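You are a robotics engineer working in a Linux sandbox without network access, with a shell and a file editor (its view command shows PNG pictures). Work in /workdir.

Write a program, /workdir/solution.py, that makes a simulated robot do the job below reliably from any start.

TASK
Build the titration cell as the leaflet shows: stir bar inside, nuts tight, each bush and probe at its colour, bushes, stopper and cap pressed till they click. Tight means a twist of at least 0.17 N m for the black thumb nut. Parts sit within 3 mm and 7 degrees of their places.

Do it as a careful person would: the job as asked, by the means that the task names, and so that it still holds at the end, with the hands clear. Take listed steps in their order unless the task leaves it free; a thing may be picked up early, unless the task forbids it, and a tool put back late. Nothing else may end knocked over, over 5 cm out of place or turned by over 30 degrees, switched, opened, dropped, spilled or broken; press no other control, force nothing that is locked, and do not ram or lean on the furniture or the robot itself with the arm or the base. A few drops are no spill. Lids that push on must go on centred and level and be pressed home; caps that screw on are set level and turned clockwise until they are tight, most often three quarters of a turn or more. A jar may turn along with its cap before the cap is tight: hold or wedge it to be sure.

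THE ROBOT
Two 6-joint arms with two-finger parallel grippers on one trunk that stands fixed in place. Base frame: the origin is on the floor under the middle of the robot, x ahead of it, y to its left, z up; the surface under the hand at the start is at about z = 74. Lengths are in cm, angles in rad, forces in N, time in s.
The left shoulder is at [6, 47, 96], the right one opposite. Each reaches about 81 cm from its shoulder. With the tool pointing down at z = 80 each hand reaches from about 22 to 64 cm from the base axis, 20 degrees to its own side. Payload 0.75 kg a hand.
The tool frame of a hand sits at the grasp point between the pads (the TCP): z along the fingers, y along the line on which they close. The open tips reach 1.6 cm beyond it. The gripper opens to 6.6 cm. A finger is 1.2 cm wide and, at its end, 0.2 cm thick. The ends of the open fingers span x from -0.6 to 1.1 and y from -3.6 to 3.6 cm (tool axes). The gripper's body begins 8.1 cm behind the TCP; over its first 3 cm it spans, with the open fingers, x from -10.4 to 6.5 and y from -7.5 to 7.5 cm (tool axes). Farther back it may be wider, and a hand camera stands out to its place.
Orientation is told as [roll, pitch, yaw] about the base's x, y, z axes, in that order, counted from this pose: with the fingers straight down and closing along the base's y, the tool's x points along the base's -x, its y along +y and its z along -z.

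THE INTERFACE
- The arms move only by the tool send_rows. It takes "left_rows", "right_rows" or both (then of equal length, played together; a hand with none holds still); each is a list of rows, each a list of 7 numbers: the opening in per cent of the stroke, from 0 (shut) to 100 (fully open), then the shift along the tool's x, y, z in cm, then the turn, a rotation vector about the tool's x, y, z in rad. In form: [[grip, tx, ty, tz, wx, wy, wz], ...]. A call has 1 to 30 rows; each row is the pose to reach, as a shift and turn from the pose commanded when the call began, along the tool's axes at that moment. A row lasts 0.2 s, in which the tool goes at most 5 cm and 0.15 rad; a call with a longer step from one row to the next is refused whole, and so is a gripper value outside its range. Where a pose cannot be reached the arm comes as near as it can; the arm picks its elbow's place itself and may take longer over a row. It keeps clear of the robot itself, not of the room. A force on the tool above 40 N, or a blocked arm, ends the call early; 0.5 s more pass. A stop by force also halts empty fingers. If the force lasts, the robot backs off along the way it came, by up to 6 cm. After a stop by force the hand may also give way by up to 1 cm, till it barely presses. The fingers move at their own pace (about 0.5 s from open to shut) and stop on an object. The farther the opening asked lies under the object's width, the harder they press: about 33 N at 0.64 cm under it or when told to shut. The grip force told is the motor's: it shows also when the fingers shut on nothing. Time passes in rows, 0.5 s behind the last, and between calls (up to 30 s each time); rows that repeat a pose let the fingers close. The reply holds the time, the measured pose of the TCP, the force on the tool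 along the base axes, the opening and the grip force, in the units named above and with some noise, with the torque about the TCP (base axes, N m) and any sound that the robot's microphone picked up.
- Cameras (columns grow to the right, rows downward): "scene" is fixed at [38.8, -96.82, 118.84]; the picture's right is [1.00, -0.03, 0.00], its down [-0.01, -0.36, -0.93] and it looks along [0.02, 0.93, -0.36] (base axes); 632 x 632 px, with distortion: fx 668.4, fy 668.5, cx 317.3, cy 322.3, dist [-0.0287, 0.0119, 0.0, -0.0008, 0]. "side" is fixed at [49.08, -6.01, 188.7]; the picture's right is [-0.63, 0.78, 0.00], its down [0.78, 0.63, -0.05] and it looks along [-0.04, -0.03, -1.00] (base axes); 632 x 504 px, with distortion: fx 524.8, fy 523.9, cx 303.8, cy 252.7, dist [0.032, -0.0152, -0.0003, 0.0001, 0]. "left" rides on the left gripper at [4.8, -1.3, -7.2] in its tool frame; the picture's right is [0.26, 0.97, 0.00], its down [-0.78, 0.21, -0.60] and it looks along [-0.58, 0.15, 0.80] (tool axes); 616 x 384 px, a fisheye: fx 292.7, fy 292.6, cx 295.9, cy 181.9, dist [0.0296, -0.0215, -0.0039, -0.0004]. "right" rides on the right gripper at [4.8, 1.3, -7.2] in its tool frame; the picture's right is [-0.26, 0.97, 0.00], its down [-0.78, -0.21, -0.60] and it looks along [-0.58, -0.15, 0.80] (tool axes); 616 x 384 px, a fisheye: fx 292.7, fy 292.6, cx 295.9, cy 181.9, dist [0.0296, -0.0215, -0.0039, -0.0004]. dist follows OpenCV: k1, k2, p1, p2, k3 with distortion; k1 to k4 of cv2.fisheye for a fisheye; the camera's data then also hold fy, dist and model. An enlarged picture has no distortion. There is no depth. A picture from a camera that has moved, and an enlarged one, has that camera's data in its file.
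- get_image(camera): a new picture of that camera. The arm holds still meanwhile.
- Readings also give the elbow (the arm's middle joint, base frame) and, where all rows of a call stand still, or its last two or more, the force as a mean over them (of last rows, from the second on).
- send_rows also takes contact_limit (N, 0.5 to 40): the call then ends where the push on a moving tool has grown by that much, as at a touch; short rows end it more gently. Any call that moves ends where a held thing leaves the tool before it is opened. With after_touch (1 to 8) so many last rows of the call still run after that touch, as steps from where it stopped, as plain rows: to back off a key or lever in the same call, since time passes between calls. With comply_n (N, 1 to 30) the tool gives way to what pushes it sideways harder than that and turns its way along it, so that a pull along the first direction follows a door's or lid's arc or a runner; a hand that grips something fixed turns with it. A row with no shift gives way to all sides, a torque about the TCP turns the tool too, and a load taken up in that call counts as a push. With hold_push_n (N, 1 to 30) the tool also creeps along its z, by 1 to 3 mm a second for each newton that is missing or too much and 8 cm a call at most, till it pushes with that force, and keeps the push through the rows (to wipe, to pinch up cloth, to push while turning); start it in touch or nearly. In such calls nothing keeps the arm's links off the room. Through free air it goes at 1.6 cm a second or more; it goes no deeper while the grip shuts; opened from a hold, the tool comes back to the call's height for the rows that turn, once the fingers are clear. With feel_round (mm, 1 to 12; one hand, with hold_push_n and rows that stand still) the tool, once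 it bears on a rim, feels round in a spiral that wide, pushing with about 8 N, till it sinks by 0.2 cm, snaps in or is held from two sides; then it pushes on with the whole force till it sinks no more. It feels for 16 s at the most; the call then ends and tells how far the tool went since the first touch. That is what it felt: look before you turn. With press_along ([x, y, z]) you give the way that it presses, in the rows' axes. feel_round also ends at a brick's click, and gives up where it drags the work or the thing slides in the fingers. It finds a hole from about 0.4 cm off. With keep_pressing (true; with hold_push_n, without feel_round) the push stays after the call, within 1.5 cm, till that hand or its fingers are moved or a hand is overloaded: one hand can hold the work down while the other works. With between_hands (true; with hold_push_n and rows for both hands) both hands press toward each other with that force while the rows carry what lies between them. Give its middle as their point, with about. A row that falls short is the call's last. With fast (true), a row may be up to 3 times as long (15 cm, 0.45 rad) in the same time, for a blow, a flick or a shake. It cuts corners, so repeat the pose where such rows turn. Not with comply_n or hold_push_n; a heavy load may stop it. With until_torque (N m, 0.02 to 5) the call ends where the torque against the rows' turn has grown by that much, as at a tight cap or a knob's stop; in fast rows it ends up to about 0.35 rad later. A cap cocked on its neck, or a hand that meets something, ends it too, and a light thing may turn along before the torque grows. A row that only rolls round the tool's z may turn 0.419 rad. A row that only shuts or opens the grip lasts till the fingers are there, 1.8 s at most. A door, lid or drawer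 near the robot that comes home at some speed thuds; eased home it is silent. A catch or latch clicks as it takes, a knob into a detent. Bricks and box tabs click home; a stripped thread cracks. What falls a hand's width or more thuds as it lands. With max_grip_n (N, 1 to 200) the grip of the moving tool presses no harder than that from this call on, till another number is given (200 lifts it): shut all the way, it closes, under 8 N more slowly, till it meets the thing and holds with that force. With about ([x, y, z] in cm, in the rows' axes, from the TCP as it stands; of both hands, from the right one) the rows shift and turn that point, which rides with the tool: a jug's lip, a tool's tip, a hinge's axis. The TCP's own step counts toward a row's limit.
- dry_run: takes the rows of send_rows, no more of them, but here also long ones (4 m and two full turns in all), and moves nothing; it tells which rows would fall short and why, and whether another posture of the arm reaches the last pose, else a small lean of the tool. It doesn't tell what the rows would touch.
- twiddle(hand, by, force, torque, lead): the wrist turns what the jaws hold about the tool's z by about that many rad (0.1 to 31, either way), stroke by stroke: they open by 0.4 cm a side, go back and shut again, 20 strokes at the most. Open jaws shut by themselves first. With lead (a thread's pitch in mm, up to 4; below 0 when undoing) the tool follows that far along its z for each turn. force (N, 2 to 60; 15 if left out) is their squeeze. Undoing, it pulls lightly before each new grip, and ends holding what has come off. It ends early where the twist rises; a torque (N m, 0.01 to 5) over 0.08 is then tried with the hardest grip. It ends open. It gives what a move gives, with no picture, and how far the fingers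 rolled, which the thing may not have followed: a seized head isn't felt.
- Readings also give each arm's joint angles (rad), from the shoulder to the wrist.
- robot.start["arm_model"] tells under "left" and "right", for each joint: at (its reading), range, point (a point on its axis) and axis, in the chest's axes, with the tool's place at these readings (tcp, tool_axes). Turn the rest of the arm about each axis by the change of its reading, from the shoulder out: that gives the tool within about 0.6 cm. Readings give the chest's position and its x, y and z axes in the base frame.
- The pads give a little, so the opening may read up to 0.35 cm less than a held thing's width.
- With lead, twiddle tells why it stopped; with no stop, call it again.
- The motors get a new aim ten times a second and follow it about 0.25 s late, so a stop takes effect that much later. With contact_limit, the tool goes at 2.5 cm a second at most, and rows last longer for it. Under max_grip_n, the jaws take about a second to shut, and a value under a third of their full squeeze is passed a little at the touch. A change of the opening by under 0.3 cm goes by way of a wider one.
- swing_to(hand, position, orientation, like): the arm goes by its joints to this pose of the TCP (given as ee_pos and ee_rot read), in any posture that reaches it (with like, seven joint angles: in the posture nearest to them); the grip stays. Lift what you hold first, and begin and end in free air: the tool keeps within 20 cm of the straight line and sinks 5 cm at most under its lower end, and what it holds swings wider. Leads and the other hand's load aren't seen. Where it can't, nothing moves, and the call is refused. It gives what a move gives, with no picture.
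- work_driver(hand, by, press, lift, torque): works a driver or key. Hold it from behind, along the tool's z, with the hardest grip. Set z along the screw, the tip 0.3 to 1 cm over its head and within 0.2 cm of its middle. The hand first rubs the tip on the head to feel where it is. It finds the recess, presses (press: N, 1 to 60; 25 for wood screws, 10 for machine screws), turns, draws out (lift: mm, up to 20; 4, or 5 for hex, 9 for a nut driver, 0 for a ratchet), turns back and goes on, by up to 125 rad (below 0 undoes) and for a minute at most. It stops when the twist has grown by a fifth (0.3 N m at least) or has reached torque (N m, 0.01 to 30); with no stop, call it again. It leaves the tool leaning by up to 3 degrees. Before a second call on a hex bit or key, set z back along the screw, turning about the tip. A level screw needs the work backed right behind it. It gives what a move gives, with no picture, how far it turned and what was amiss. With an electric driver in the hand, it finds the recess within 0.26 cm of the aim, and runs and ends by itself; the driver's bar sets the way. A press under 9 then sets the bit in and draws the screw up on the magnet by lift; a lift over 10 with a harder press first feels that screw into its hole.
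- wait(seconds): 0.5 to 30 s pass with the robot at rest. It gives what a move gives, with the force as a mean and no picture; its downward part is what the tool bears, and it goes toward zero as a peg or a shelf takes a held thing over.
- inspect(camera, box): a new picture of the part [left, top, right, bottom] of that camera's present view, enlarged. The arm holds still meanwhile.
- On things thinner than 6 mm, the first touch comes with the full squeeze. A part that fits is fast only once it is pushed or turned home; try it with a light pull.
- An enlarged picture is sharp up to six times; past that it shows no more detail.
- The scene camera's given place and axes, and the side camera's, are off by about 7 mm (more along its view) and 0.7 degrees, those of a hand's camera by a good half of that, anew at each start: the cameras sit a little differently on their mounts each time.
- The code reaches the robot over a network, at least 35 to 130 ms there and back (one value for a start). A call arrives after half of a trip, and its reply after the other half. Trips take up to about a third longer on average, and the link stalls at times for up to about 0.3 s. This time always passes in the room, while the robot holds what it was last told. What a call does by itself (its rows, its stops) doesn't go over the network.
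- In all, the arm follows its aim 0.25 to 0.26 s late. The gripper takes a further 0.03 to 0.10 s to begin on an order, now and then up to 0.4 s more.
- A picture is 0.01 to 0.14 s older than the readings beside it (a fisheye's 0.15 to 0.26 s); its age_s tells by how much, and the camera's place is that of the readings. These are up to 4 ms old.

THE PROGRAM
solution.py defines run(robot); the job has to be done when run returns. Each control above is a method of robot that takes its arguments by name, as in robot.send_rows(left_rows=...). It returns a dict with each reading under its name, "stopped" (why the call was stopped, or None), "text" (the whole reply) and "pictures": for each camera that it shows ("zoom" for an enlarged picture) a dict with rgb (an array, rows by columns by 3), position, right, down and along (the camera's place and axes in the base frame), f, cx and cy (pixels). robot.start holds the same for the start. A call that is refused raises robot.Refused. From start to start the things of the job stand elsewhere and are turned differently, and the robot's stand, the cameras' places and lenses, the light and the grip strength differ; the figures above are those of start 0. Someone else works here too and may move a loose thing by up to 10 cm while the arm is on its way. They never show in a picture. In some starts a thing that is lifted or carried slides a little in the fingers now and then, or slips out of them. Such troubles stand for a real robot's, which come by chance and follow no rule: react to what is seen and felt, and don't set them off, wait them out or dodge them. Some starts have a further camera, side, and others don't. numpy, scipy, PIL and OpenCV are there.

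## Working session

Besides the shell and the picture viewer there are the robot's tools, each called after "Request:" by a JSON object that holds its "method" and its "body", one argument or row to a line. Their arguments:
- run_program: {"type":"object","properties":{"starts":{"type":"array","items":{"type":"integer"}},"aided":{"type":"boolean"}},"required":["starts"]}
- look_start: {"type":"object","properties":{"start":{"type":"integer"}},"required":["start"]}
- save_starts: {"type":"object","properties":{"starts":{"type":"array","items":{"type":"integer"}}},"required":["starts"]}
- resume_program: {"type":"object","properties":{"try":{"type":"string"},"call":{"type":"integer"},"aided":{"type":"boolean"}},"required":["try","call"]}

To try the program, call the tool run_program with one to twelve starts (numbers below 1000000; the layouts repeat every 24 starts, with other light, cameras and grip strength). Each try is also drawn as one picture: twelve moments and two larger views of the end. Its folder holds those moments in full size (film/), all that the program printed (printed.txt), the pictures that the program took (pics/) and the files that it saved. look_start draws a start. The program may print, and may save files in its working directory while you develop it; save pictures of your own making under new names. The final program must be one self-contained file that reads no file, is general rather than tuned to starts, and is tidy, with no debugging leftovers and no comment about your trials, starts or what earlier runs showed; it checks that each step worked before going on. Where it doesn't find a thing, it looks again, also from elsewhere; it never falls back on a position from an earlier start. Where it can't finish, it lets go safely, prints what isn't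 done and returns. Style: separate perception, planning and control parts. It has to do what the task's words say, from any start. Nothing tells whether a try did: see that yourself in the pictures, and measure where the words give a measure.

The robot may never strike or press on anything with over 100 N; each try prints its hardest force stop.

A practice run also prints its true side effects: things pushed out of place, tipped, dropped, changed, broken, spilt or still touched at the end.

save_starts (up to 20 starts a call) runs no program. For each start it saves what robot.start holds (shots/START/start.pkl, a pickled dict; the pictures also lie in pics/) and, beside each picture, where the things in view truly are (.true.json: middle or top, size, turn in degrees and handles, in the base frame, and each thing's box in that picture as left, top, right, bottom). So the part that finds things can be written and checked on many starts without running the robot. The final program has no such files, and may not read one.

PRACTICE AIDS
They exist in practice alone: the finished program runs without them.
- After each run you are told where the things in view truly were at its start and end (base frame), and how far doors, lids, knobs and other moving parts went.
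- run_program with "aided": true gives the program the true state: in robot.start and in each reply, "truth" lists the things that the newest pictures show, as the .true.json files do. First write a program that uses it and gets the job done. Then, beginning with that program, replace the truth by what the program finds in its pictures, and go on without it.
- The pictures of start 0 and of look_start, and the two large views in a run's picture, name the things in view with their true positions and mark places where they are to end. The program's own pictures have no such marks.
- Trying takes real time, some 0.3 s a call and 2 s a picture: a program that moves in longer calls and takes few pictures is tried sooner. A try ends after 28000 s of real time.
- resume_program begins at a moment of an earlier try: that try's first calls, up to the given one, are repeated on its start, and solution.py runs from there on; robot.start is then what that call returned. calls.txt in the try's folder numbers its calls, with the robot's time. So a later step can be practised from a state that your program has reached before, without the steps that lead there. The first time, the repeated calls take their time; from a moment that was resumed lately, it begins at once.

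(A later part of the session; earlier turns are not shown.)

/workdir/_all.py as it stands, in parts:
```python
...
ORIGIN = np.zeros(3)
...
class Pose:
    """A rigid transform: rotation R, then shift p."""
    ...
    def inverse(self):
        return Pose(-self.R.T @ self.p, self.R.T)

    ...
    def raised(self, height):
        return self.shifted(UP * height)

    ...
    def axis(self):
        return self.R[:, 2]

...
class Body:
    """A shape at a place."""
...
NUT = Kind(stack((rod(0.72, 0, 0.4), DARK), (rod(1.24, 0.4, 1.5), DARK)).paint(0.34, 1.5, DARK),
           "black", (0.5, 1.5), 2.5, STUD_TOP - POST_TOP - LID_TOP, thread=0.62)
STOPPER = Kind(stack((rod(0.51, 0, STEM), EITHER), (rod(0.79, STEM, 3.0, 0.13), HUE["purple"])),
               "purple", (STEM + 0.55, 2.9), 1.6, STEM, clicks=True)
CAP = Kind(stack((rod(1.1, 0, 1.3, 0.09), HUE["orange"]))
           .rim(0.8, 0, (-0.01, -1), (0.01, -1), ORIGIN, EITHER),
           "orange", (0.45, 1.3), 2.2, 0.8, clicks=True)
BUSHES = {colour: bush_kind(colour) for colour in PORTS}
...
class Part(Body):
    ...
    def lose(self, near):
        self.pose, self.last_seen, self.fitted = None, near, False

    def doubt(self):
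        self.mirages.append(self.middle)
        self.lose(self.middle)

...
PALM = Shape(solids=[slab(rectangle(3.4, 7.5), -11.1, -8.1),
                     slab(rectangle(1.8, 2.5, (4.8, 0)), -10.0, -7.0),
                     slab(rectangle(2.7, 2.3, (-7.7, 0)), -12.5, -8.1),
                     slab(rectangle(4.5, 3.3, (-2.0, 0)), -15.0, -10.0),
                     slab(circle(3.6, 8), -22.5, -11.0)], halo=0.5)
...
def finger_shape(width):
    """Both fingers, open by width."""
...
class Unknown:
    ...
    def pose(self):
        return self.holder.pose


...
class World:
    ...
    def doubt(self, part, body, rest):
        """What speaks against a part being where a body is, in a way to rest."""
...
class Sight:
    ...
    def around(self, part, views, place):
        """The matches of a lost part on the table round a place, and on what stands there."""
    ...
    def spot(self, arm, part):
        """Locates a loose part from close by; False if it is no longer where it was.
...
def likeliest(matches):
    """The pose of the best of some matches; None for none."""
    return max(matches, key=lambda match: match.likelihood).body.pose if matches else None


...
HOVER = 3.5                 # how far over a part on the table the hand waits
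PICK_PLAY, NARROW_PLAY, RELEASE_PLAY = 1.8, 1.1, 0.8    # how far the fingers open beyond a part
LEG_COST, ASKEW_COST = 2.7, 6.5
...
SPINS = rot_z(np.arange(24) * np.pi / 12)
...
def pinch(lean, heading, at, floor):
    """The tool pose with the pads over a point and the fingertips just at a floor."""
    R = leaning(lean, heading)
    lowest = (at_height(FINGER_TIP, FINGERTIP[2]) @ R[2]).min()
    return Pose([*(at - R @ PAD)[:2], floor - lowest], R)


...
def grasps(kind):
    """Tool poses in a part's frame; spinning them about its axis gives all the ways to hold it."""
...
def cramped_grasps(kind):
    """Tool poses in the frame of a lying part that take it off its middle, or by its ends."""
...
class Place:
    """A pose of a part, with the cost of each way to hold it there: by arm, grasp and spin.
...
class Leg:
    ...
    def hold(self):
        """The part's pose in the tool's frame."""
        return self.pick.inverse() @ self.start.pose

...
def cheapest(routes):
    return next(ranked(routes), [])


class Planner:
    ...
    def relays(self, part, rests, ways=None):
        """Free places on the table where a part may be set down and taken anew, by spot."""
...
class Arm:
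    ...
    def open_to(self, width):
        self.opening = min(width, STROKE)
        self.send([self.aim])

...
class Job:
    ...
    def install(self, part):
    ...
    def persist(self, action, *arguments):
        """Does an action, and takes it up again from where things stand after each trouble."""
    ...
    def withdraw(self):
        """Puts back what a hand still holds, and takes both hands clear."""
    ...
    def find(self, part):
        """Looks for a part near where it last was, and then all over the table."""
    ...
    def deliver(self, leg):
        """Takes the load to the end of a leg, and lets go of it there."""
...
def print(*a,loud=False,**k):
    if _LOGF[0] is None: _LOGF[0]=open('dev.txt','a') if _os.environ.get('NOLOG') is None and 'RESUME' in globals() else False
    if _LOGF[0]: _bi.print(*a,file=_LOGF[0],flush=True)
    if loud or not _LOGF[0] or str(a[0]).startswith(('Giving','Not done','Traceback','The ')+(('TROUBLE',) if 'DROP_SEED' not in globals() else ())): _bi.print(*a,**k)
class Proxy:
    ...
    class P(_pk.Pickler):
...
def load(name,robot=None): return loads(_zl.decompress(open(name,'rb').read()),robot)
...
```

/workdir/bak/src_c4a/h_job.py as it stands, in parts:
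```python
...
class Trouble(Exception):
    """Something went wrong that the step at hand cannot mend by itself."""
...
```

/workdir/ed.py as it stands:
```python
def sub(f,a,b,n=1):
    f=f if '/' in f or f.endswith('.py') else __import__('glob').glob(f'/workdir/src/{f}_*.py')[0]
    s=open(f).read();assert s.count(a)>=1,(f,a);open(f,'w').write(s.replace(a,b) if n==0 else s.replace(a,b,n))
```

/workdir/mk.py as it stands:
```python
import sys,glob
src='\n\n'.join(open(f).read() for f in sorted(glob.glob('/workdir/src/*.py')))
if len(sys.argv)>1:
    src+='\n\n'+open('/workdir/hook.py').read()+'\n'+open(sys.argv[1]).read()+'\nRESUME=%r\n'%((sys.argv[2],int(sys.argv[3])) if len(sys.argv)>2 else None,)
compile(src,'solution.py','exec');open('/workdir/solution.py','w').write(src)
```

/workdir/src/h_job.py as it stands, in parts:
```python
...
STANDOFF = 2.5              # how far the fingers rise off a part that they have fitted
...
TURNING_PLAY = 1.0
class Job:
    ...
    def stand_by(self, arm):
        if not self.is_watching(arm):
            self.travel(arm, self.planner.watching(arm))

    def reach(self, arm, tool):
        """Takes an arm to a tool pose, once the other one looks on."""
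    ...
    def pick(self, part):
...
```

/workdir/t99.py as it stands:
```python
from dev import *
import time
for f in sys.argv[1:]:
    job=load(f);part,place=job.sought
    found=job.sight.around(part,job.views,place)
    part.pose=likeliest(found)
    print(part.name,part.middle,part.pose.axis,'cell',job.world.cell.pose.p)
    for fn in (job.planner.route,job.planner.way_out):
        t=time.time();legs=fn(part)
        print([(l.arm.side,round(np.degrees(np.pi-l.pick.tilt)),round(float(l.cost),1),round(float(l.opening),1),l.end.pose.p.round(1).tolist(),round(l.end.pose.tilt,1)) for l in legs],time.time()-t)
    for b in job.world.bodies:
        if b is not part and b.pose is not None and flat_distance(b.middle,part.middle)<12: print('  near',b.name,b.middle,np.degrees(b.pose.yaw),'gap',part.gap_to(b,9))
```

```bash
cd /workdir && export OMP_NUM_THREADS=1 && cp -r src bak/src_c17a && python3 - <<'EOF'
from ed import sub
sub('h','''    def reach(self, arm, tool):
        """Takes an arm to a tool pose, once the other one looks on."""
        self.stand_by(arm.other)
''','''    def reach(self, arm, tool, opening=0.0):
        """Takes a hand, open no wider than given, to a tool pose, once the other one looks on."""
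        self.stand_by(arm.other)
        if arm.opening > opening:
            arm.open_to(opening)
''')
sub('h','''        self.reach(leg.arm, leg.pick.raised(HOVER))
        leg.arm.open_to(leg.opening)
        if not self.sight.spot(leg.arm, part):
            part.tried.append(leg.pick)
            part.doubt()
            raise Trouble(f"the {part.name} is not where it was")
        return leg
''','''        part.tried.append(leg.pick)
        self.reach(leg.arm, leg.pick.raised(HOVER), leg.opening)
        leg.arm.open_to(leg.opening)
        if not self.sight.spot(leg.arm, part):
            part.doubt()
            raise Trouble(f"the {part.name} is not where it was")
        part.tried.pop()
        return leg
''')
sub('h','''        arm, part = leg.arm, leg.end.part
        self.reach(arm, (part.pose @ leg.hold.inverse()).raised(STANDOFF))
''','''        arm, part = leg.arm, leg.end.part
        opening = part.kind.width + RELEASE_PLAY
        self.reach(arm, (part.pose @ leg.hold.inverse()).raised(STANDOFF), opening)
''')
sub('h','''                arm.open_to(part.kind.width + RELEASE_PLAY)
                self.grasp''','''                arm.open_to(opening)
                self.grasp''')
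sub('h','''        self.reach(arm, tools[0].raised(STANDOFF + NUT.thread))
''','''        self.reach(arm, tools[0].raised(STANDOFF + NUT.thread), TURNING_OPENING)
''')
sub('h','NUT.width + TURNING_PLAY','TURNING_OPENING',0)
sub('h','TURNING_PLAY = 1.0','TURNING_OPENING = NUT.width + 1.0')
EOF
grep -n "self.reach(" src/h_job.py
cat > t111.py <<'EOF'
from dev import *
job=load('runs/055_start267/find_0738.bin');part,place=job.sought
part.pose=likeliest(job.sight.around(part,job.views,place))
pl=job.planner;kind=part.kind
start=Place(pl,part,part.pose,HOVER)
G=grasps(kind);print(len(G))
print('start',[(g,np.round(start.cost[:,g].min(1),1).tolist()) for g in range(len(G)) if start.cost[:,g].min()<99])
spots=pl.relays(part,['lying']);R=[r for s in spots for r in s];print(len(R))
best=np.min([r.cost.min(2) for r in R],0)
print('relay',[(g,best[:,g].round(1).tolist()) for g in range(len(G)) if best[:,g].min()<99])
for name,kind in (('stopper',STOPPER),('bush',BUSHES['red']),('nut',NUT),('cap',CAP)):
    G=grasps(kind);print(name)
    for g in range(len(G)):
        out=[]
        for rest in kind.rests:
            o=[]
            for S in SPINS:
                t=kind.rests[rest]@Pose(R=S)@G[g]
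                if abs(t.R[2,1])<0.1 and t.R[2,2]<-0.25:
                    f=Body('f',finger_shape(3.0),t);p=Body('p',PALM,t)
                    o.append((round(float(np.degrees(np.pi-t.tilt))),round(float(f.bottom),2),round(float(p.bottom),1)))
            if o: out.append((rest,sorted(set(o))[:2]))
        if any(r=='overturned' for r,_ in out): print(' ',g,out)
EOF
python3 t111.py
```

```text
245:        self.reach(leg.arm, leg.pick.raised(HOVER), leg.opening)
280:        self.reach(arm, tool.raised(rise))
292:        self.reach(arm, tool.raised(leg.end.rise))
309:        self.reach(arm, (part.pose @ leg.hold.inverse()).raised(STANDOFF), opening)
400:        self.reach(arm, tools[0].raised(STANDOFF + NUT.thread), TURNING_OPENING)
    match stopper 0.71@31.3,-8.3,75.5 0.45@31.3,-8.3,75.5 0.38@31.2,-7.7,74.8
30
start [(24, [0.0, 0.1]), (25, [0.0, 0.4]), (26, [0.1, 0.6]), (27, [0.5, 0.3]), (28, [1.0, 0.5]), (29, [1.2, 0.9])]
538
relay [(7, [0.4, 0.4]), (8, [0.0, 0.0]), (9, [0.0, 0.0]), (10, [0.4, 0.4]), (11, [0.4, 0.4]), (12, [0.2, 0.2]), (13, [0.2, 0.2]), (14, [0.0, 0.0]), (15, [0.0, 0.0]), (16, [0.0, 0.0]), (17, [0.0, 0.0]), (18, [0.0, 0.0]), (19, [0.0, 0.0]), (20, [0.2, 0.2]), (21, [0.2, 0.2]), (22, [0.6, 0.6]), (23, [0.6, 0.6]), (29, [0.4, 0.4])]
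stopper
  14 [('lying', [(20, 0.15, 6.3)]), ('overturned', [(70, -0.68, -6.5)])]
  16 [('lying', [(28, 0.15, 5.1)]), ('overturned', [(62, -0.27, -4.8)])]
  18 [('lying', [(35, 0.15, 3.9)]), ('overturned', [(55, -0.33, -3.2)])]
  20 [('lying', [(42, 0.15, 2.7)]), ('overturned', [(48, -0.38, -1.5)])]
  22 [('lying', [(48, 0.15, 1.7)]), ('overturned', [(42, -0.41, -0.1)])]
  24 [('lying', [(70, -0.46, -6.3)]), ('overturned', [(20, 0.4, 6.5)])]
  25 [('lying', [(62, -0.06, -4.6)]), ('overturned', [(28, 0.4, 5.3)])]
  26 [('lying', [(55, -0.12, -3.0)]), ('overturned', [(35, 0.4, 4.2)])]
  27 [('lying', [(48, -0.16, -1.3)]), ('overturned', [(42, 0.4, 3.0)])]
  28 [('lying', [(42, -0.19, 0.2)]), ('overturned', [(48, 0.4, 1.9)])]
  29 [('lying', [(36, -0.21, 1.6)]), ('overturned', [(54, 0.4, 0.8)])]
bush
  14 [('lying', [(20, 0.15, 6.3)]), ('overturned', [(70, -0.93, -6.8)])]
  16 [('lying', [(28, 0.15, 5.1)]), ('overturned', [(62, -0.52, -5.0)])]
  18 [('lying', [(35, 0.15, 3.9)]), ('overturned', [(55, -0.58, -3.4)])]
  20 [('lying', [(42, 0.15, 2.7)]), ('overturned', [(48, -0.63, -1.8)])]
  22 [('lying', [(48, 0.15, 1.7)]), ('overturned', [(42, -0.66, -0.3)])]
  24 [('lying', [(70, -0.26, -6.1)]), ('overturned', [(20, 0.3, 6.4)])]
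  25 [('lying', [(62, 0.14, -4.4)]), ('overturned', [(28, 0.3, 5.2)])]
  26 [('lying', [(55, 0.08, -2.8)]), ('overturned', [(35, 0.3, 4.1)])]
  27 [('lying', [(48, 0.04, -1.1)]), ('overturned', [(42, 0.3, 2.9)])]
  28 [('lying', [(42, 0.01, 0.4)]), ('overturned', [(48, 0.3, 1.8)])]
  29 [('lying', [(36, -0.01, 1.8)]), ('overturned', [(54, 0.3, 0.7)])]
nut
  14 [('lying', [(20, 0.15, 6.3)]), ('overturned', [(70, -0.75, -6.6)])]
  16 [('lying', [(28, 0.15, 5.1)]), ('overturned', [(62, -0.35, -4.9)])]
  18 [('lying', [(35, 0.15, 3.9)]), ('overturned', [(55, -0.41, -3.3)])]
  20 [('lying', [(42, 0.15, 2.7)]), ('overturned', [(48, -0.45, -1.6)])]
  22 [('lying', [(48, 0.15, 1.7)]), ('overturned', [(42, -0.48, -0.1)])]
  24 [('lying', [(70, -0.01, -5.9)]), ('overturned', [(20, 0.3, 6.4)])]
  25 [('lying', [(62, 0.39, -4.1)]), ('overturned', [(28, 0.3, 5.2)])]
  26 [('lying', [(55, 0.33, -2.5)]), ('overturned', [(35, 0.3, 4.1)])]
  27 [('lying', [(48, 0.29, -0.8)]), ('overturned', [(42, 0.3, 2.9)])]
  28 [('lying', [(42, 0.26, 0.6)]), ('overturned', [(48, 0.3, 1.8)])]
  29 [('lying', [(36, 0.24, 2.1)]), ('overturned', [(54, 0.3, 0.7)])]
cap
  14 [('lying', [(20, 0.15, 6.3)]), ('overturned', [(70, -0.83, -6.7)])]
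  16 [('lying', [(28, 0.15, 5.1)]), ('overturned', [(62, -0.42, -4.9)])]
  18 [('lying', [(35, 0.15, 3.9)]), ('overturned', [(55, -0.48, -3.3)])]
  20 [('lying', [(42, 0.15, 2.7)]), ('overturned', [(48, -0.53, -1.7)])]
  22 [('lying', [(48, 0.15, 1.7)]), ('overturned', [(42, -0.56, -0.2)])]
  24 [('lying', [(70, -0.15, -6.0)]), ('overturned', [(20, 0.3, 6.4)])]
  25 [('lying', [(62, 0.25, -4.3)]), ('overturned', [(28, 0.3, 5.2)])]
  26 [('lying', [(55, 0.19, -2.7)]), ('overturned', [(35, 0.3, 4.1)])]
  27 [('lying', [(48, 0.15, -1.0)]), ('overturned', [(42, 0.3, 2.9)])]
  28 [('lying', [(42, 0.12, 0.5)]), ('overturned', [(48, 0.3, 1.8)])]
  29 [('lying', [(36, 0.1, 1.9)]), ('overturned', [(54, 0.3, 0.7)])]
```

```bash
cd /workdir && export OMP_NUM_THREADS=1 && python3 - <<'EOF'
from ed import sub
sub('f','''        floor = kind.length - high + 0.3
        found += [kind.rests["overturned"].inverse() @ pinch(lean, 0.0, ORIGIN, floor)
                  for lean in leans[2:8]]
''','''        at, floor = [kind.width / 2 - TIP_ROOM, 0, 0], kind.length - high + 0.3
        found += [kind.rests["overturned"].inverse() @ pinch(lean, 0.0, at, floor)
                  for lean in np.radians([0, 15, 30, 48, 51, 54])]
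''')
sub('f','''LEG_COST, ASKEW_COST''','''TIP_ROOM = 1.15             # how far over the table the pads must stay when a part is laid down
LEG_COST, ASKEW_COST''')
sub('f','''        """The leg that takes a part which has come to lie against something to a free place."""
        if abs(part.pose.axis[2]) > 0.5:
            return []
        ways = cramped_grasps(part.kind)
        start = Place(self, part, part.pose, HOVER, ways)
        return cheapest([[start, relay] for spot in self.relays(part, ["lying"], ways)
                         for relay in spot])
''','''        """The leg that takes a part which has tumbled against something to a free place."""
        if part.pose.tilt < 1.0:
            return []
        rest = "lying" if part.pose.tilt < 2.0 else "overturned"
        ways = cramped_grasps(part.kind) if rest == "lying" else None
        start = Place(self, part, part.pose, HOVER, ways)
        return cheapest([[start, relay] for spot in self.relays(part, [rest], ways)
                         for relay in spot])
''')
EOF
time python3 t99.py runs/055_start264/find_0724.bin runs/055_start267/find_0738.bin runs/055_start266/find_0740.bin; cat x/cramped.py
```

```text
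    match stopper 0.80@37.0,-14.5,75.5 0.46@37.1,-15.0,74.8 0.44@37.7,-14.4,74.8
stopper [ 37.04 -14.47  75.5 ] [ 0.  0. -1.] cell [48.21 -0.01 74.  ]
[('right', 51, 12.2, 3.4, [35.0, -9.4, 74.8], 1.6), ('left', 35, 3.4, 3.4, [48.3, 0.0, 85.6], 0.0)] 3.090394973754883
[('right', 15, 2.6, 3.4, [30.0, -4.4, 77.0], 3.1)] 0.13318133354187012
  near cap [ 39.27 -24.    74.65] -1.7564509441401894e-07 gap 7.924548698259804
  near block [ 33.12 -16.8   75.1 ] 89.9404680208098 gap 1.228788516397631
    match stopper 0.71@31.3,-8.3,75.5 0.45@31.3,-8.3,75.5 0.38@31.2,-7.7,74.8
stopper [31.26 -8.34 75.5 ] [ 0.  0. -1.] cell [47.75 -4.97 74.  ]
[('left', 54, 4.8, 3.4, [40.1, 25.5, 74.8], 1.6), ('left', 42, 3.6, 3.4, [47.7, -5.0, 85.6], 0.0)] 1.2598206996917725
[('left', 30, 2.5, 3.4, [35.1, -4.5, 77.0], 3.1)] 0.22480988502502441
    match green bush 0.85@49.9,-20.7,75.1 0.57@50.0,-21.0,75.0 0.53@49.7,-20.6,75.0
    match green bush 0.39@66.2,-20.0,81.8 0.38@66.2,-20.2,81.8
green bush [ 49.94 -20.74  75.1 ] [ 0.  0. -1.] cell [53.22 -5.29 74.  ]
[] 1.4359960556030273
[('right', 0, 4.2, 3.8, [36.1, -3.2, 76.2], 3.1)] 1.012284278869629
  near right thumb nut [ 54.59 -13.09  85.75] -0.16712842183182033 gap 9
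  near red bush [ 41.31 -16.49  75.1 ] -2.263961537239678e-06 gap 7.591029505236971
  near stopper [ 49.1  -18.71  75.5 ] 5.240421182051865e-07 gap 0.4137315513754455
  near yellow probe [ 60.33 -19.75  79.4 ] -6.894665671532757e-07 gap 8.721195481479354
  near red probe [ 57.65 -23.98  79.6 ] 3.436651065270758 gap 6.685873988181925
  near cap [ 46.24 -29.29  74.65] -2.8084468600419813e-06 gap 7.110028243272427
  near rack [ 61.15 -23.19  77.4 ] 57.74044418334961 gap 5.25957128343863
  near block [ 38.15 -22.17  75.1 ] 0.27521919277227364 gap 8.696394030316785
VERBOSE={'grip'};SAVE_GAUGE=False
def main(job):
    job.persist(job.explore);P=job.planner;W=job.world
    block=[b for b in W.fixtures if b.name=='block'][0]
    rng=np.random.default_rng(int(abs(sum(job.link.start['left_joint angles'])*1e4)))
    def truth(part):
        T=job.robot.get_image(camera='scene').get('truth') or []
        key={'stir bar':'stir'}.get(part.name,part.name.replace(' bush',' port'))
        return [(t['centre'],t['tilt']) for t in T if key in t['name']]
    bush,*rest=sorted(W.steps[3],key=lambda p:flat_distance(p.middle,block.middle))
    for part,wall in ((bush,block),(rest[int(rng.integers(4))],W.cell),([W.steps[4][0],W.steps[0][0]][int(rng.integers(2))],W.cell)):
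        kind=part.kind;pointing=rng.random()<0.35
        sides=[(block.pose.p+rot_z(block.pose.yaw+k*np.pi/2)@[2,0,0],block.pose.yaw+k*np.pi/2) for k in range(4)] if wall is block else [(W.cell.pose([-6.15,y,0]),np.pi) for y in (-6,-2,2,6)]+[(W.cell.pose([x,s*9.12,0]),s*np.pi/2) for x in (-3,2) for s in (1,-1)]
        def setup():
            if any(a.load for a in job.arms): job.deliver(part.leg);return part.leg
            if part.pose is None: job.find(part)
            start=Place(P,part,part.pose,HOVER);ends=[]
            for foot,h in sides:
                at=foot+rot_z(h)@[4.5,0,0]
                if min(flat_distance(b.middle,q) -b.shape.hull.radius for b in W.bodies if b is not part and b is not wall and b is not W.cell for q in (foot,at,at+rot_z(h)@[2,0,0]))<2.5: continue
                for t in ((0,np.pi) if pointing else (np.pi/2,-np.pi/2)):
                    e=Place(P,part,Pose(at,rot_z(h+t))@kind.centred('lying'),HOVER);e.h=h;e.foot=foot;ends.append(e)
            legs=cheapest([[start,e] for e in ends])
            if not legs: return None
            leg=part.leg=legs[0];arm=leg.arm
            job.reach(arm,leg.pick.raised(HOVER));arm.open_to(leg.opening)
            if not job.sight.spot(arm,part): part.lose(part.middle);raise Trouble('setup: moved')
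            job.grasp(arm,part,leg.hold);arm.glide(arm.tool.raised(HOVER));job.deliver(leg)
            return leg
        leg=job.persist(setup)
        if leg is None: print('no setup',part.name,loud=True);continue
        h,foot=leg.end.h,leg.end.foot;d=rot_z(h)[:,0];size=(kind.length if pointing else kind.width)+(0.55 if wall is block else 0.9)
        arm=min(job.arms,key=lambda a:flat_distance(a.linkage.shoulder,foot))
        hh=bearing(foot-arm.linkage.shoulder);hh=hh+wrap(2*(h+np.pi/2-hh))/2
        a=pinch(0,hh,foot+d*7.5,TABLE+0.35);b=pinch(0,hh,foot+d*max(size,2.2*(wall is not block)),TABLE+0.35)
        try:
            job.reach(arm,a.raised(4));arm.open_to(0.0);arm.glide(a.raised(1),a);arm.settle(a,PAD,spread(0.15,0.03));arm.glide(b,pace=0.3);arm.glide(b.shifted(d*0.3),b.shifted(d*0.3).raised(5));arm.open_to(3)
        except Trouble as t: print('setup trouble',t,loud=True);job.take_stock()
        print('SET',part.name,'pointing' if pointing else 'parallel',truth(part),wall.name,loud=True)
        part.lose(foot+d*3)
        def out():
            for _ in range(10):
                if any(a.load for a in job.arms): job.deliver(part.leg);print('  moved',truth(part),'meant',part.middle)
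                elif part.pose is None: job.find(part);print('  found',part.middle,'gap %.1f'%part.gap_to(wall,9),loud=True)
                else:
                    legs=P.route(part)
                    if len(legs)==1: print('  FREE',truth(part),part.middle,loud=True);return
                    job.pick(part);print('  picked','route' if legs else 'WAYOUT',part.leg.arm.width,loud=True)
        try: job.persist(out)
        except Trouble as t: print('  FAILED',t,loud=True)
    job.withdraw()
ATTEMPTS=5
real	0m14.164s
user	0m13.931s
sys	0m0.247s
```

```bash
cd /workdir && cat > x/overturn.py <<'EOF'
VERBOSE={'grip','enter'};SAVE_GAUGE=True
def main(job):
    job.persist(job.explore);P=job.planner;W=job.world;N={p.name:p for p in W.parts}
    def truth(part):
        T=job.robot.get_image(camera='scene').get('truth') or []
        key=part.name.replace(' bush',' port').replace('left ','')
        return [(t['centre'],t['tilt']) for t in T if key in t['name'] and (part.name=='cap' or 'cap' not in t['name'])]
    def setup(part):
        for _ in range(8):
            if any(a.load for a in job.arms): job.deliver(part.leg)
            elif part.pose is None: job.find(part)
            elif part.pose.tilt>2: return True
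            else:
                def route(part):
                    start=Place(P,part,part.pose,HOVER)
                    if part.pose.tilt>1: return cheapest([[start,r] for s in P.relays(part,['overturned']) for r in s])
                    return cheapest([[start,a,b] for s in P.relays(part,['lying','overturned']) for a in s for b in s if a.pose.tilt<2<b.pose.tilt])
                if not route(part): return False
                P.route=route
                try: job.pick(part)
                finally: del P.route
    job.install(N['lid'])
    for name in ('left thumb nut','orange bush','stopper','orange probe','cap'):
        part=N[name]
        if 'probe' not in name:
            ok=job.persist(setup,part);print('SET',name,ok,truth(part),'meant',part.middle,loud=True);part.lose(part.middle);part.tried=[];part.mirages=[]
        try: job.install(part)
        except Trouble as t: print('FAILED',t,loud=True);break
        print('  done',truth(part),job.undone.get(name),job.robot.n,loud=True)
    job.withdraw()
ATTEMPTS=6
EOF
python3 mk.py x/overturn.py
```

```text
(no output)
```

Request:
{"method": "run_program", "body": {
  "starts": [264,266,267,271,280,285],
  "aided": true
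}}

```text
start 264: the program ran to its end; ended at 799 s after 573 calls; force stops 0; side effects: none; picture: runs/056_start264/film.png
truly, at the start (base frame, cm): long stir bar middle [27.4, 15.9, 74.5], turned 41.0 degrees; cell lid middle [54.6, 26.5, 75.5], turned -7.0 degrees; blue electrode middle [53.4, -27.3, 79.8], turned -107.0 degrees; yellow temperature probe middle [49.4, -23.4, 79.4], turned -107.0 degrees; red dosing tip middle [47.9, -28.2, 79.6], turned -107.0 degrees; green gas frit middle [54.9, -22.5, 79.4], turned -107.0 degrees; orange drying tube middle [51.9, -32.1, 81.3], turned -107.0 degrees; black thumb nut middle [34.1, 28.2, 74.7], turned -102.0 degrees; black thumb nut middle [31.6, 21.1, 74.7], turned 143.0 degrees; blue port bush middle [36.2, 17.4, 75.1], turned -122.0 degrees; yellow port bush middle [49.1, 15.7, 75.1], turned -141.0 degrees; red port bush middle [46.8, -13.2, 75.1], turned 161.0 degrees; green port bush middle [59.0, -39.7, 75.1], turned -51.0 degrees; orange port bush middle [33.2, 4.5, 75.1], turned -75.0 degrees; orange drying tube cap middle [39.1, -24.1, 74.6], turned 71.0 degrees; purple stopper middle [37.3, -9.4, 75.5], turned 72.0 degrees
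truly, at the end (base frame, cm): long stir bar middle [27.4, 15.9, 74.5], turned 41.0 degrees; cell lid middle [47.9, 0.0, 85.5], turned -90.0 degrees; blue electrode middle [53.4, -27.3, 79.8], turned -107.0 degrees; yellow temperature probe middle [49.4, -23.4, 79.4], turned -107.0 degrees; red dosing tip middle [47.9, -28.2, 79.6], turned -107.0 degrees; green gas frit middle [54.9, -22.5, 79.4], turned -107.0 degrees; orange drying tube middle [49.0, 3.1, 86.7], turned -125.0 degrees; black thumb nut middle [49.4, 7.8, 85.8], turned -26.0 degrees; black thumb nut middle [31.6, 21.1, 74.7], turned 143.0 degrees; blue port bush middle [36.2, 17.4, 75.1], turned -122.0 degrees; yellow port bush middle [49.1, 15.7, 75.1], turned -141.0 degrees; red port bush middle [46.8, -13.2, 75.1], turned 161.0 degrees; green port bush middle [59.0, -39.7, 75.1], turned -51.0 degrees; orange port bush middle [49.0, 3.1, 85.1], turned -160.0 degrees; orange drying tube cap middle [49.0, 3.1, 90.3], turned 34.0 degrees; purple stopper middle [47.9, 0.0, 87.1], turned 122.0 degrees
SET left thumb nut True [([44.6, 25.4, 74.7], 180), ([31.6, 21.1, 74.7], 0)] meant [44.98 25.58 74.75]
  done [([49.4, 7.8, 85.8], 180), ([31.6, 21.1, 74.7], 0)] is not tight 171
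SET orange bush True [([44.8, 25.6, 75.1], 180)] meant [44.98 25.58 75.1 ]
  done [([49.1, 3.2, 85.1], 0)] None 301
SET stopper True [([45.0, 25.4, 75.5], 180)] meant [44.98 25.58 75.5 ]
  done [([48.1, 0.0, 87.1], 0)] None 397
  done [] None 432
SET cap True [([39.9, -24.4, 74.7], 180)] meant [ 39.98 -24.42  74.65]
  done [([49.0, 3.1, 90.3], 0)] None 548
end 553 t=1123 13:31:32

start 266: the program ran to its end; ended at 530 s after 381 calls; force stops 2, the hardest at 40 N; side effects: none; picture: runs/056_start266/film.png
truly, at the start (base frame, cm): long stir bar middle [41.6, -7.5, 74.5], turned -49.0 degrees; cell lid middle [63.1, 16.3, 75.5], turned 89.0 degrees; blue electrode middle [63.1, -24.2, 79.8], turned -122.0 degrees; yellow temperature probe middle [60.2, -19.5, 79.4], turned -122.0 degrees; red dosing tip middle [57.5, -23.7, 79.6], turned -122.0 degrees; green gas frit middle [65.7, -20.0, 79.4], turned -122.0 degrees; orange drying tube middle [60.5, -28.5, 81.3], turned -122.0 degrees; black thumb nut middle [34.4, 22.6, 74.7], turned 132.0 degrees; black thumb nut middle [38.7, 10.5, 74.7], turned 145.0 degrees; blue port bush middle [46.5, 21.1, 75.1], turned 108.0 degrees; yellow port bush middle [44.6, 10.4, 75.1], turned 136.0 degrees; red port bush middle [41.1, -16.2, 75.1], turned -6.0 degrees; green port bush middle [49.0, -24.7, 75.1], turned -84.0 degrees; orange port bush middle [39.6, 3.6, 75.1], turned 149.0 degrees; orange drying tube cap middle [46.1, -29.0, 74.6], turned 64.0 degrees; purple stopper middle [48.9, -18.4, 75.5], turned 54.0 degrees
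truly, at the end (base frame, cm): long stir bar middle [41.6, -7.5, 74.5], turned -49.0 degrees; cell lid middle [53.1, -5.0, 85.5], turned -90.0 degrees; blue electrode middle [63.1, -24.2, 79.8], turned -122.0 degrees; yellow temperature probe middle [60.2, -19.5, 79.4], turned -122.0 degrees; red dosing tip middle [57.5, -23.7, 79.6], turned -122.0 degrees; green gas frit middle [65.7, -20.0, 79.4], turned -122.0 degrees; orange drying tube middle [60.5, -28.5, 81.3], turned -122.0 degrees; black thumb nut middle [34.4, 22.6, 74.7], turned 132.0 degrees; black thumb nut middle [54.4, 2.8, 85.8], turned 64.0 degrees; blue port bush middle [46.5, 21.1, 75.1], turned 108.0 degrees; yellow port bush middle [44.6, 10.4, 75.1], turned 136.0 degrees; red port bush middle [41.1, -16.2, 75.1], turned -6.0 degrees; green port bush middle [49.0, -24.7, 75.1], turned -84.0 degrees; orange port bush middle [54.4, -1.8, 85.6], turned 73.0 degrees; orange drying tube cap middle [46.1, -29.0, 74.6], turned 64.0 degrees; purple stopper middle [48.9, -18.4, 75.5], turned 54.0 degrees
SET left thumb nut True [] meant [35.99 16.86 74.75]
  done [([34.4, 22.6, 74.7], 0), ([54.4, 2.8, 85.8], 180)] is not tight 196
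SET orange bush True [([35.9, 2.0, 75.1], 180)] meant [35.99  1.86 75.1 ]
TROUBLE the orange bush does not go into its seat
TROUBLE the orange bush does not go into its seat
TROUBLE stopped in row 3 (left hand): the force on the tool passed its limit at 40 N (the readings are from after the stop); the commanded pose is now the measured one
TROUBLE stopped in row 4 (left hand): the force on the tool passed its limit at 40 N (the readings are from after the stop); the commanded pose is now the measured one
TROUBLE the orange bush does not go into its seat
TROUBLE stopped in row 3 (left hand): the held thing left the tool; the commanded pose is now the measured one
FAILED stopped in row 3 (left hand): the held thing left the tool; the commanded pose is now the measured one
end 371 t=776 13:31:32

start 267: the program ran to its end; ended at 831 s after 587 calls; force stops 0; side effects: none; picture: runs/056_start267/film.png
truly, at the start (base frame, cm): long stir bar middle [35.5, 12.1, 74.5], turned -63.0 degrees; cell lid middle [58.5, 22.4, 75.5], turned 88.0 degrees; blue electrode middle [58.5, -29.5, 79.8], turned -104.0 degrees; yellow temperature probe middle [54.2, -25.8, 79.4], turned -104.0 degrees; red dosing tip middle [53.0, -30.7, 79.6], turned -104.0 degrees; green gas frit middle [59.7, -24.6, 79.4], turned -104.0 degrees; orange drying tube middle [57.3, -34.3, 81.3], turned -104.0 degrees; black thumb nut middle [31.1, 26.9, 74.7], turned -28.0 degrees; black thumb nut middle [42.7, 14.3, 74.7], turned 5.0 degrees; blue port bush middle [27.9, 19.8, 75.1], turned 143.0 degrees; yellow port bush middle [40.8, 22.0, 75.1], turned -114.0 degrees; red port bush middle [50.2, -17.6, 75.1], turned -95.0 degrees; green port bush middle [45.0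, -24.6, 75.1], turned -111.0 degrees; orange port bush middle [44.2, 8.3, 75.1], turned -143.0 degrees; orange drying tube cap middle [40.4, -39.4, 74.6], turned 82.0 degrees; purple stopper middle [35.6, -9.1, 75.5], turned -100.0 degrees
truly, at the end (base frame, cm): long stir bar middle [35.5, 12.1, 74.5], turned -63.0 degrees; cell lid middle [48.1, -5.0, 85.5], turned -90.0 degrees; blue electrode middle [58.5, -29.5, 79.8], turned -104.0 degrees; yellow temperature probe middle [54.2, -25.8, 79.4], turned -104.0 degrees; red dosing tip middle [53.0, -30.7, 79.6], turned -104.0 degrees; green gas frit middle [59.6, -24.6, 79.4], turned -104.0 degrees; orange drying tube middle [49.1, -1.8, 86.7], turned -73.0 degrees; black thumb nut middle [31.1, 26.9, 74.7], turned -28.0 degrees; black thumb nut middle [49.4, 2.8, 86.3], turned -116.0 degrees; blue port bush middle [27.9, 19.8, 75.1], turned 143.0 degrees; yellow port bush middle [40.8, 22.0, 75.1], turned -114.0 degrees; red port bush middle [50.2, -17.6, 75.1], turned -95.0 degrees; green port bush middle [45.0, -24.6, 75.1], turned -111.0 degrees; orange port bush middle [49.1, -1.8, 85.1], turned -109.0 degrees; orange drying tube cap middle [49.1, -1.8, 90.3], turned 114.0 degrees; purple stopper middle [48.1, -5.0, 87.1], turned -45.0 degrees
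SET left thumb nut True [] meant [55.09 20.53 74.75]
TROUBLE the left thumb nut does not show at its seat
  done [([31.1, 26.9, 74.7], 0), ([49.4, 2.8, 86.3], 0)] is not tight 228
SET orange bush True [([45.4, 25.6, 75.1], 180)] meant [45.09 25.53 75.1 ]
  done [([49.1, -1.8, 85.1], 0)] None 329
SET stopper True [([40.6, -29.7, 75.5], 180)] meant [ 40.09 -29.47  75.5 ]
  done [([48.0, -5.0, 87.1], 0)] None 425
  done [] None 456
SET cap True [] meant [ 40.09 -39.47  74.65]
  done [([49.1, -1.8, 90.3], 0)] None 553
end 558 t=1127 13:31:33

start 271: the program ran to its end; ended at 449 s after 330 calls; force stops 0; side effects: none; picture: runs/056_start271/film.png
truly, at the start (base frame, cm): long stir bar middle [33.5, -4.8, 74.5], turned -38.0 degrees; cell lid middle [58.8, 22.4, 75.5], turned -65.0 degrees; blue electrode middle [56.3, -25.3, 79.8], turned -92.0 degrees; yellow temperature probe middle [51.5, -22.6, 79.4], turned -92.0 degrees; red dosing tip middle [51.2, -27.6, 79.6], turned -92.0 degrees; green gas frit middle [56.6, -20.3, 79.4], turned -92.0 degrees; orange drying tube middle [56.1, -30.3, 81.3], turned -92.0 degrees; black thumb nut middle [38.6, 21.2, 74.7], turned 98.0 degrees; black thumb nut middle [32.0, 13.6, 74.7], turned -8.0 degrees; blue port bush middle [43.0, 30.3, 75.1], turned 19.0 degrees; yellow port bush middle [40.3, 16.6, 75.1], turned 33.0 degrees; red port bush middle [40.3, -17.1, 75.1], turned 55.0 degrees; green port bush middle [37.2, -24.6, 75.1], turned 137.0 degrees; orange port bush middle [32.8, 2.7, 75.1], turned -114.0 degrees; orange drying tube cap middle [35.8, -31.5, 74.6], turned 120.0 degrees; purple stopper middle [26.8, -14.0, 75.5], turned 135.0 degrees
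truly, at the end (base frame, cm): long stir bar middle [33.5, -4.8, 74.5], turned -38.0 degrees; cell lid middle [48.0, -0.1, 85.5], turned -90.0 degrees; blue electrode middle [56.3, -25.3, 79.8], turned -92.0 degrees; yellow temperature probe middle [51.5, -22.6, 79.4], turned -92.0 degrees; red dosing tip middle [51.2, -27.6, 79.6], turned -92.0 degrees; green gas frit middle [56.6, -20.3, 79.4], turned -92.0 degrees; orange drying tube middle [56.1, -30.3, 81.3], turned -92.0 degrees; black thumb nut middle [49.4, 7.8, 85.8], turned 144.0 degrees; black thumb nut middle [32.0, 13.6, 74.7], turned -8.0 degrees; blue port bush middle [43.0, 30.3, 75.1], turned 19.0 degrees; yellow port bush middle [40.3, 16.6, 75.1], turned 33.0 degrees; red port bush middle [40.3, -17.1, 75.1], turned 55.0 degrees; green port bush middle [37.2, -24.6, 75.1], turned 137.0 degrees; orange port bush middle [44.4, 24.4, 74.9], turned 89.0 degrees; orange drying tube cap middle [35.8, -31.5, 74.6], turned 120.0 degrees; purple stopper middle [26.8, -14.0, 75.5], turned 135.0 degrees
SET left thumb nut True [] meant [54.86 19.52 74.75]
  done [([49.4, 7.8, 85.8], 180), ([32.0, 13.6, 74.7], 0)] is not tight 162
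SET orange bush True [([55.3, 19.5, 75.1], 180)] meant [54.86 19.52 75.1 ]
TROUBLE the orange bush does not go into its seat
TROUBLE the orange bush does not go into its seat
TROUBLE the orange bush does not go into its seat
TROUBLE the orange bush does not go into its seat
TROUBLE the orange bush does not go into its seat
TROUBLE the orange bush does not go into its seat
FAILED the orange bush does not go into its seat
end 322 t=639 13:32:01

start 280: the program ran to its end; ended at 818 s after 599 calls; force stops 0; side effects: none; picture: runs/056_start280/film.png
truly, at the start (base frame, cm): long stir bar middle [38.0, 5.5, 74.5], turned -149.0 degrees; cell lid middle [58.0, 14.5, 75.5], turned -92.0 degrees; blue electrode middle [62.8, -30.6, 79.8], turned -104.0 degrees; yellow temperature probe middle [58.6, -27.0, 79.4], turned -104.0 degrees; red dosing tip middle [57.4, -31.9, 79.6], turned -104.0 degrees; green gas frit middle [64.0, -25.8, 79.4], turned -104.0 degrees; orange drying tube middle [61.6, -35.5, 81.3], turned -104.0 degrees; black thumb nut middle [47.6, 15.1, 74.7], turned 45.0 degrees; black thumb nut middle [33.8, 14.6, 74.7], turned -147.0 degrees; blue port bush middle [42.6, 11.6, 75.1], turned 66.0 degrees; yellow port bush middle [43.8, 20.4, 75.1], turned -169.0 degrees; red port bush middle [48.6, -29.1, 75.1], turned -5.0 degrees; green port bush middle [52.0, -41.1, 75.1], turned -171.0 degrees; orange port bush middle [57.0, 1.4, 75.1], turned 151.0 degrees; orange drying tube cap middle [39.1, -40.5, 74.6], turned 77.0 degrees; purple stopper middle [34.8, -9.4, 75.5], turned 7.0 degrees
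truly, at the end (base frame, cm): long stir bar middle [38.0, 5.5, 74.5], turned -149.0 degrees; cell lid middle [53.0, -10.0, 85.5], turned -90.0 degrees; blue electrode middle [62.8, -30.6, 79.8], turned -104.0 degrees; yellow temperature probe middle [58.6, -27.0, 79.4], turned -104.0 degrees; red dosing tip middle [57.4, -31.9, 79.6], turned -104.0 degrees; green gas frit middle [64.0, -25.8, 79.4], turned -104.0 degrees; orange drying tube middle [54.0, -6.9, 86.7], turned -63.0 degrees; black thumb nut middle [54.4, -2.2, 86.3], turned 31.0 degrees; black thumb nut middle [33.8, 14.6, 74.7], turned -147.0 degrees; blue port bush middle [42.6, 11.6, 75.1], turned 66.0 degrees; yellow port bush middle [43.8, 20.4, 75.1], turned -169.0 degrees; red port bush middle [48.6, -29.1, 75.1], turned -5.0 degrees; green port bush middle [52.0, -41.1, 75.1], turned -171.0 degrees; orange port bush middle [54.0, -6.9, 85.1], turned -142.0 degrees; orange drying tube cap middle [54.0, -6.9, 90.3], turned 93.0 degrees; purple stopper middle [53.0, -10.0, 87.1], turned -158.0 degrees
SET left thumb nut True [([54.1, 20.6, 74.7], 180), ([33.8, 14.6, 74.7], 0)] meant [54.73 19.98 74.75]
  done [([54.4, -2.2, 86.3], 0), ([33.8, 14.6, 74.7], 0)] is not tight 198
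SET orange bush True [([54.1, 20.5, 75.1], 180)] meant [54.73 19.98 75.1 ]
  done [([53.9, -6.9, 85.1], 0)] None 318
SET stopper True [([39.7, -14.5, 75.5], 180)] meant [ 39.73 -15.02  75.5 ]
  done [([52.9, -10.0, 87.1], 0)] None 435
  done [] None 465
SET cap True [] meant [ 39.73 -15.02  74.65]
  done [([54.0, -6.9, 90.3], 0)] None 562
end 567 t=1036 13:32:02

start 285: the program ran to its end; ended at 856 s after 667 calls; force stops 0; side effects: none; picture: runs/056_start285/film.png
truly, at the start (base frame, cm): long stir bar middle [37.2, 15.0, 74.5], turned -174.0 degrees; cell lid middle [56.8, 22.6, 75.5], turned 69.0 degrees; blue electrode middle [54.7, -25.8, 79.8], turned -100.0 degrees; yellow temperature probe middle [50.3, -22.4, 79.4], turned -100.0 degrees; red dosing tip middle [49.3, -27.3, 79.6], turned -100.0 degrees; green gas frit middle [55.6, -20.8, 79.4], turned -100.0 degrees; orange drying tube middle [53.8, -30.7, 81.3], turned -100.0 degrees; black thumb nut middle [34.6, 28.2, 74.7], turned 12.0 degrees; black thumb nut middle [34.2, 21.3, 74.7], turned -50.0 degrees; blue port bush middle [45.5, 26.1, 75.1], turned -146.0 degrees; yellow port bush middle [40.4, 27.5, 75.1], turned 149.0 degrees; red port bush middle [34.7, -9.6, 75.1], turned 123.0 degrees; green port bush middle [30.7, -29.1, 75.1], turned 132.0 degrees; orange port bush middle [42.7, 19.7, 75.1], turned 113.0 degrees; orange drying tube cap middle [39.3, -20.7, 74.6], turned 135.0 degrees; purple stopper middle [34.8, -4.4, 75.5], turned -138.0 degrees
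truly, at the end (base frame, cm): long stir bar middle [37.2, 15.0, 74.5], turned -174.0 degrees; cell lid middle [48.0, 0.0, 85.5], turned -90.0 degrees; blue electrode middle [54.7, -25.8, 79.8], turned -100.0 degrees; yellow temperature probe middle [50.3, -22.4, 79.4], turned -100.0 degrees; red dosing tip middle [49.3, -27.3, 79.6], turned -100.0 degrees; green gas frit middle [55.6, -20.8, 79.4], turned -100.0 degrees; orange drying tube middle [49.1, 3.2, 86.7], turned -46.0 degrees; black thumb nut middle [34.6, 28.2, 74.7], turned 12.0 degrees; black thumb nut middle [49.4, 7.8, 85.8], turned -4.0 degrees; blue port bush middle [45.5, 26.1, 75.1], turned -146.0 degrees; yellow port bush middle [40.4, 27.5, 75.1], turned 149.0 degrees; red port bush middle [34.7, -9.6, 75.1], turned 123.0 degrees; green port bush middle [30.7, -29.1, 75.1], turned 132.0 degrees; orange port bush middle [49.0, 3.2, 85.1], turned 148.0 degrees; orange drying tube cap middle [49.1, 3.2, 90.3], turned 150.0 degrees; purple stopper middle [48.0, 0.0, 87.1], turned -67.0 degrees
SET left thumb nut True [([34.6, 28.2, 74.7], 0), ([34.0, 21.5, 74.7], 180)] meant [33.83 21.22 74.75]
  done [([34.6, 28.2, 74.7], 0), ([49.4, 7.8, 85.8], 180)] is not tight 168
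SET orange bush True [] meant [35.48  4.13 75.1 ]
  done [([48.9, 3.2, 85.1], 0)] None 297
SET stopper True [([36.0, -0.8, 75.5], 180)] meant [35.48 -0.87 75.5 ]
  done [([48.0, -0.1, 87.1], 0)] None 407
  done [] None 438
SET cap True [([41.3, -30.8, 74.7], 180)] meant [ 40.48 -30.87  74.65]
  done [([49.1, 3.2, 90.3], 0)] None 550
end 555 t=1145 13:31:31
```

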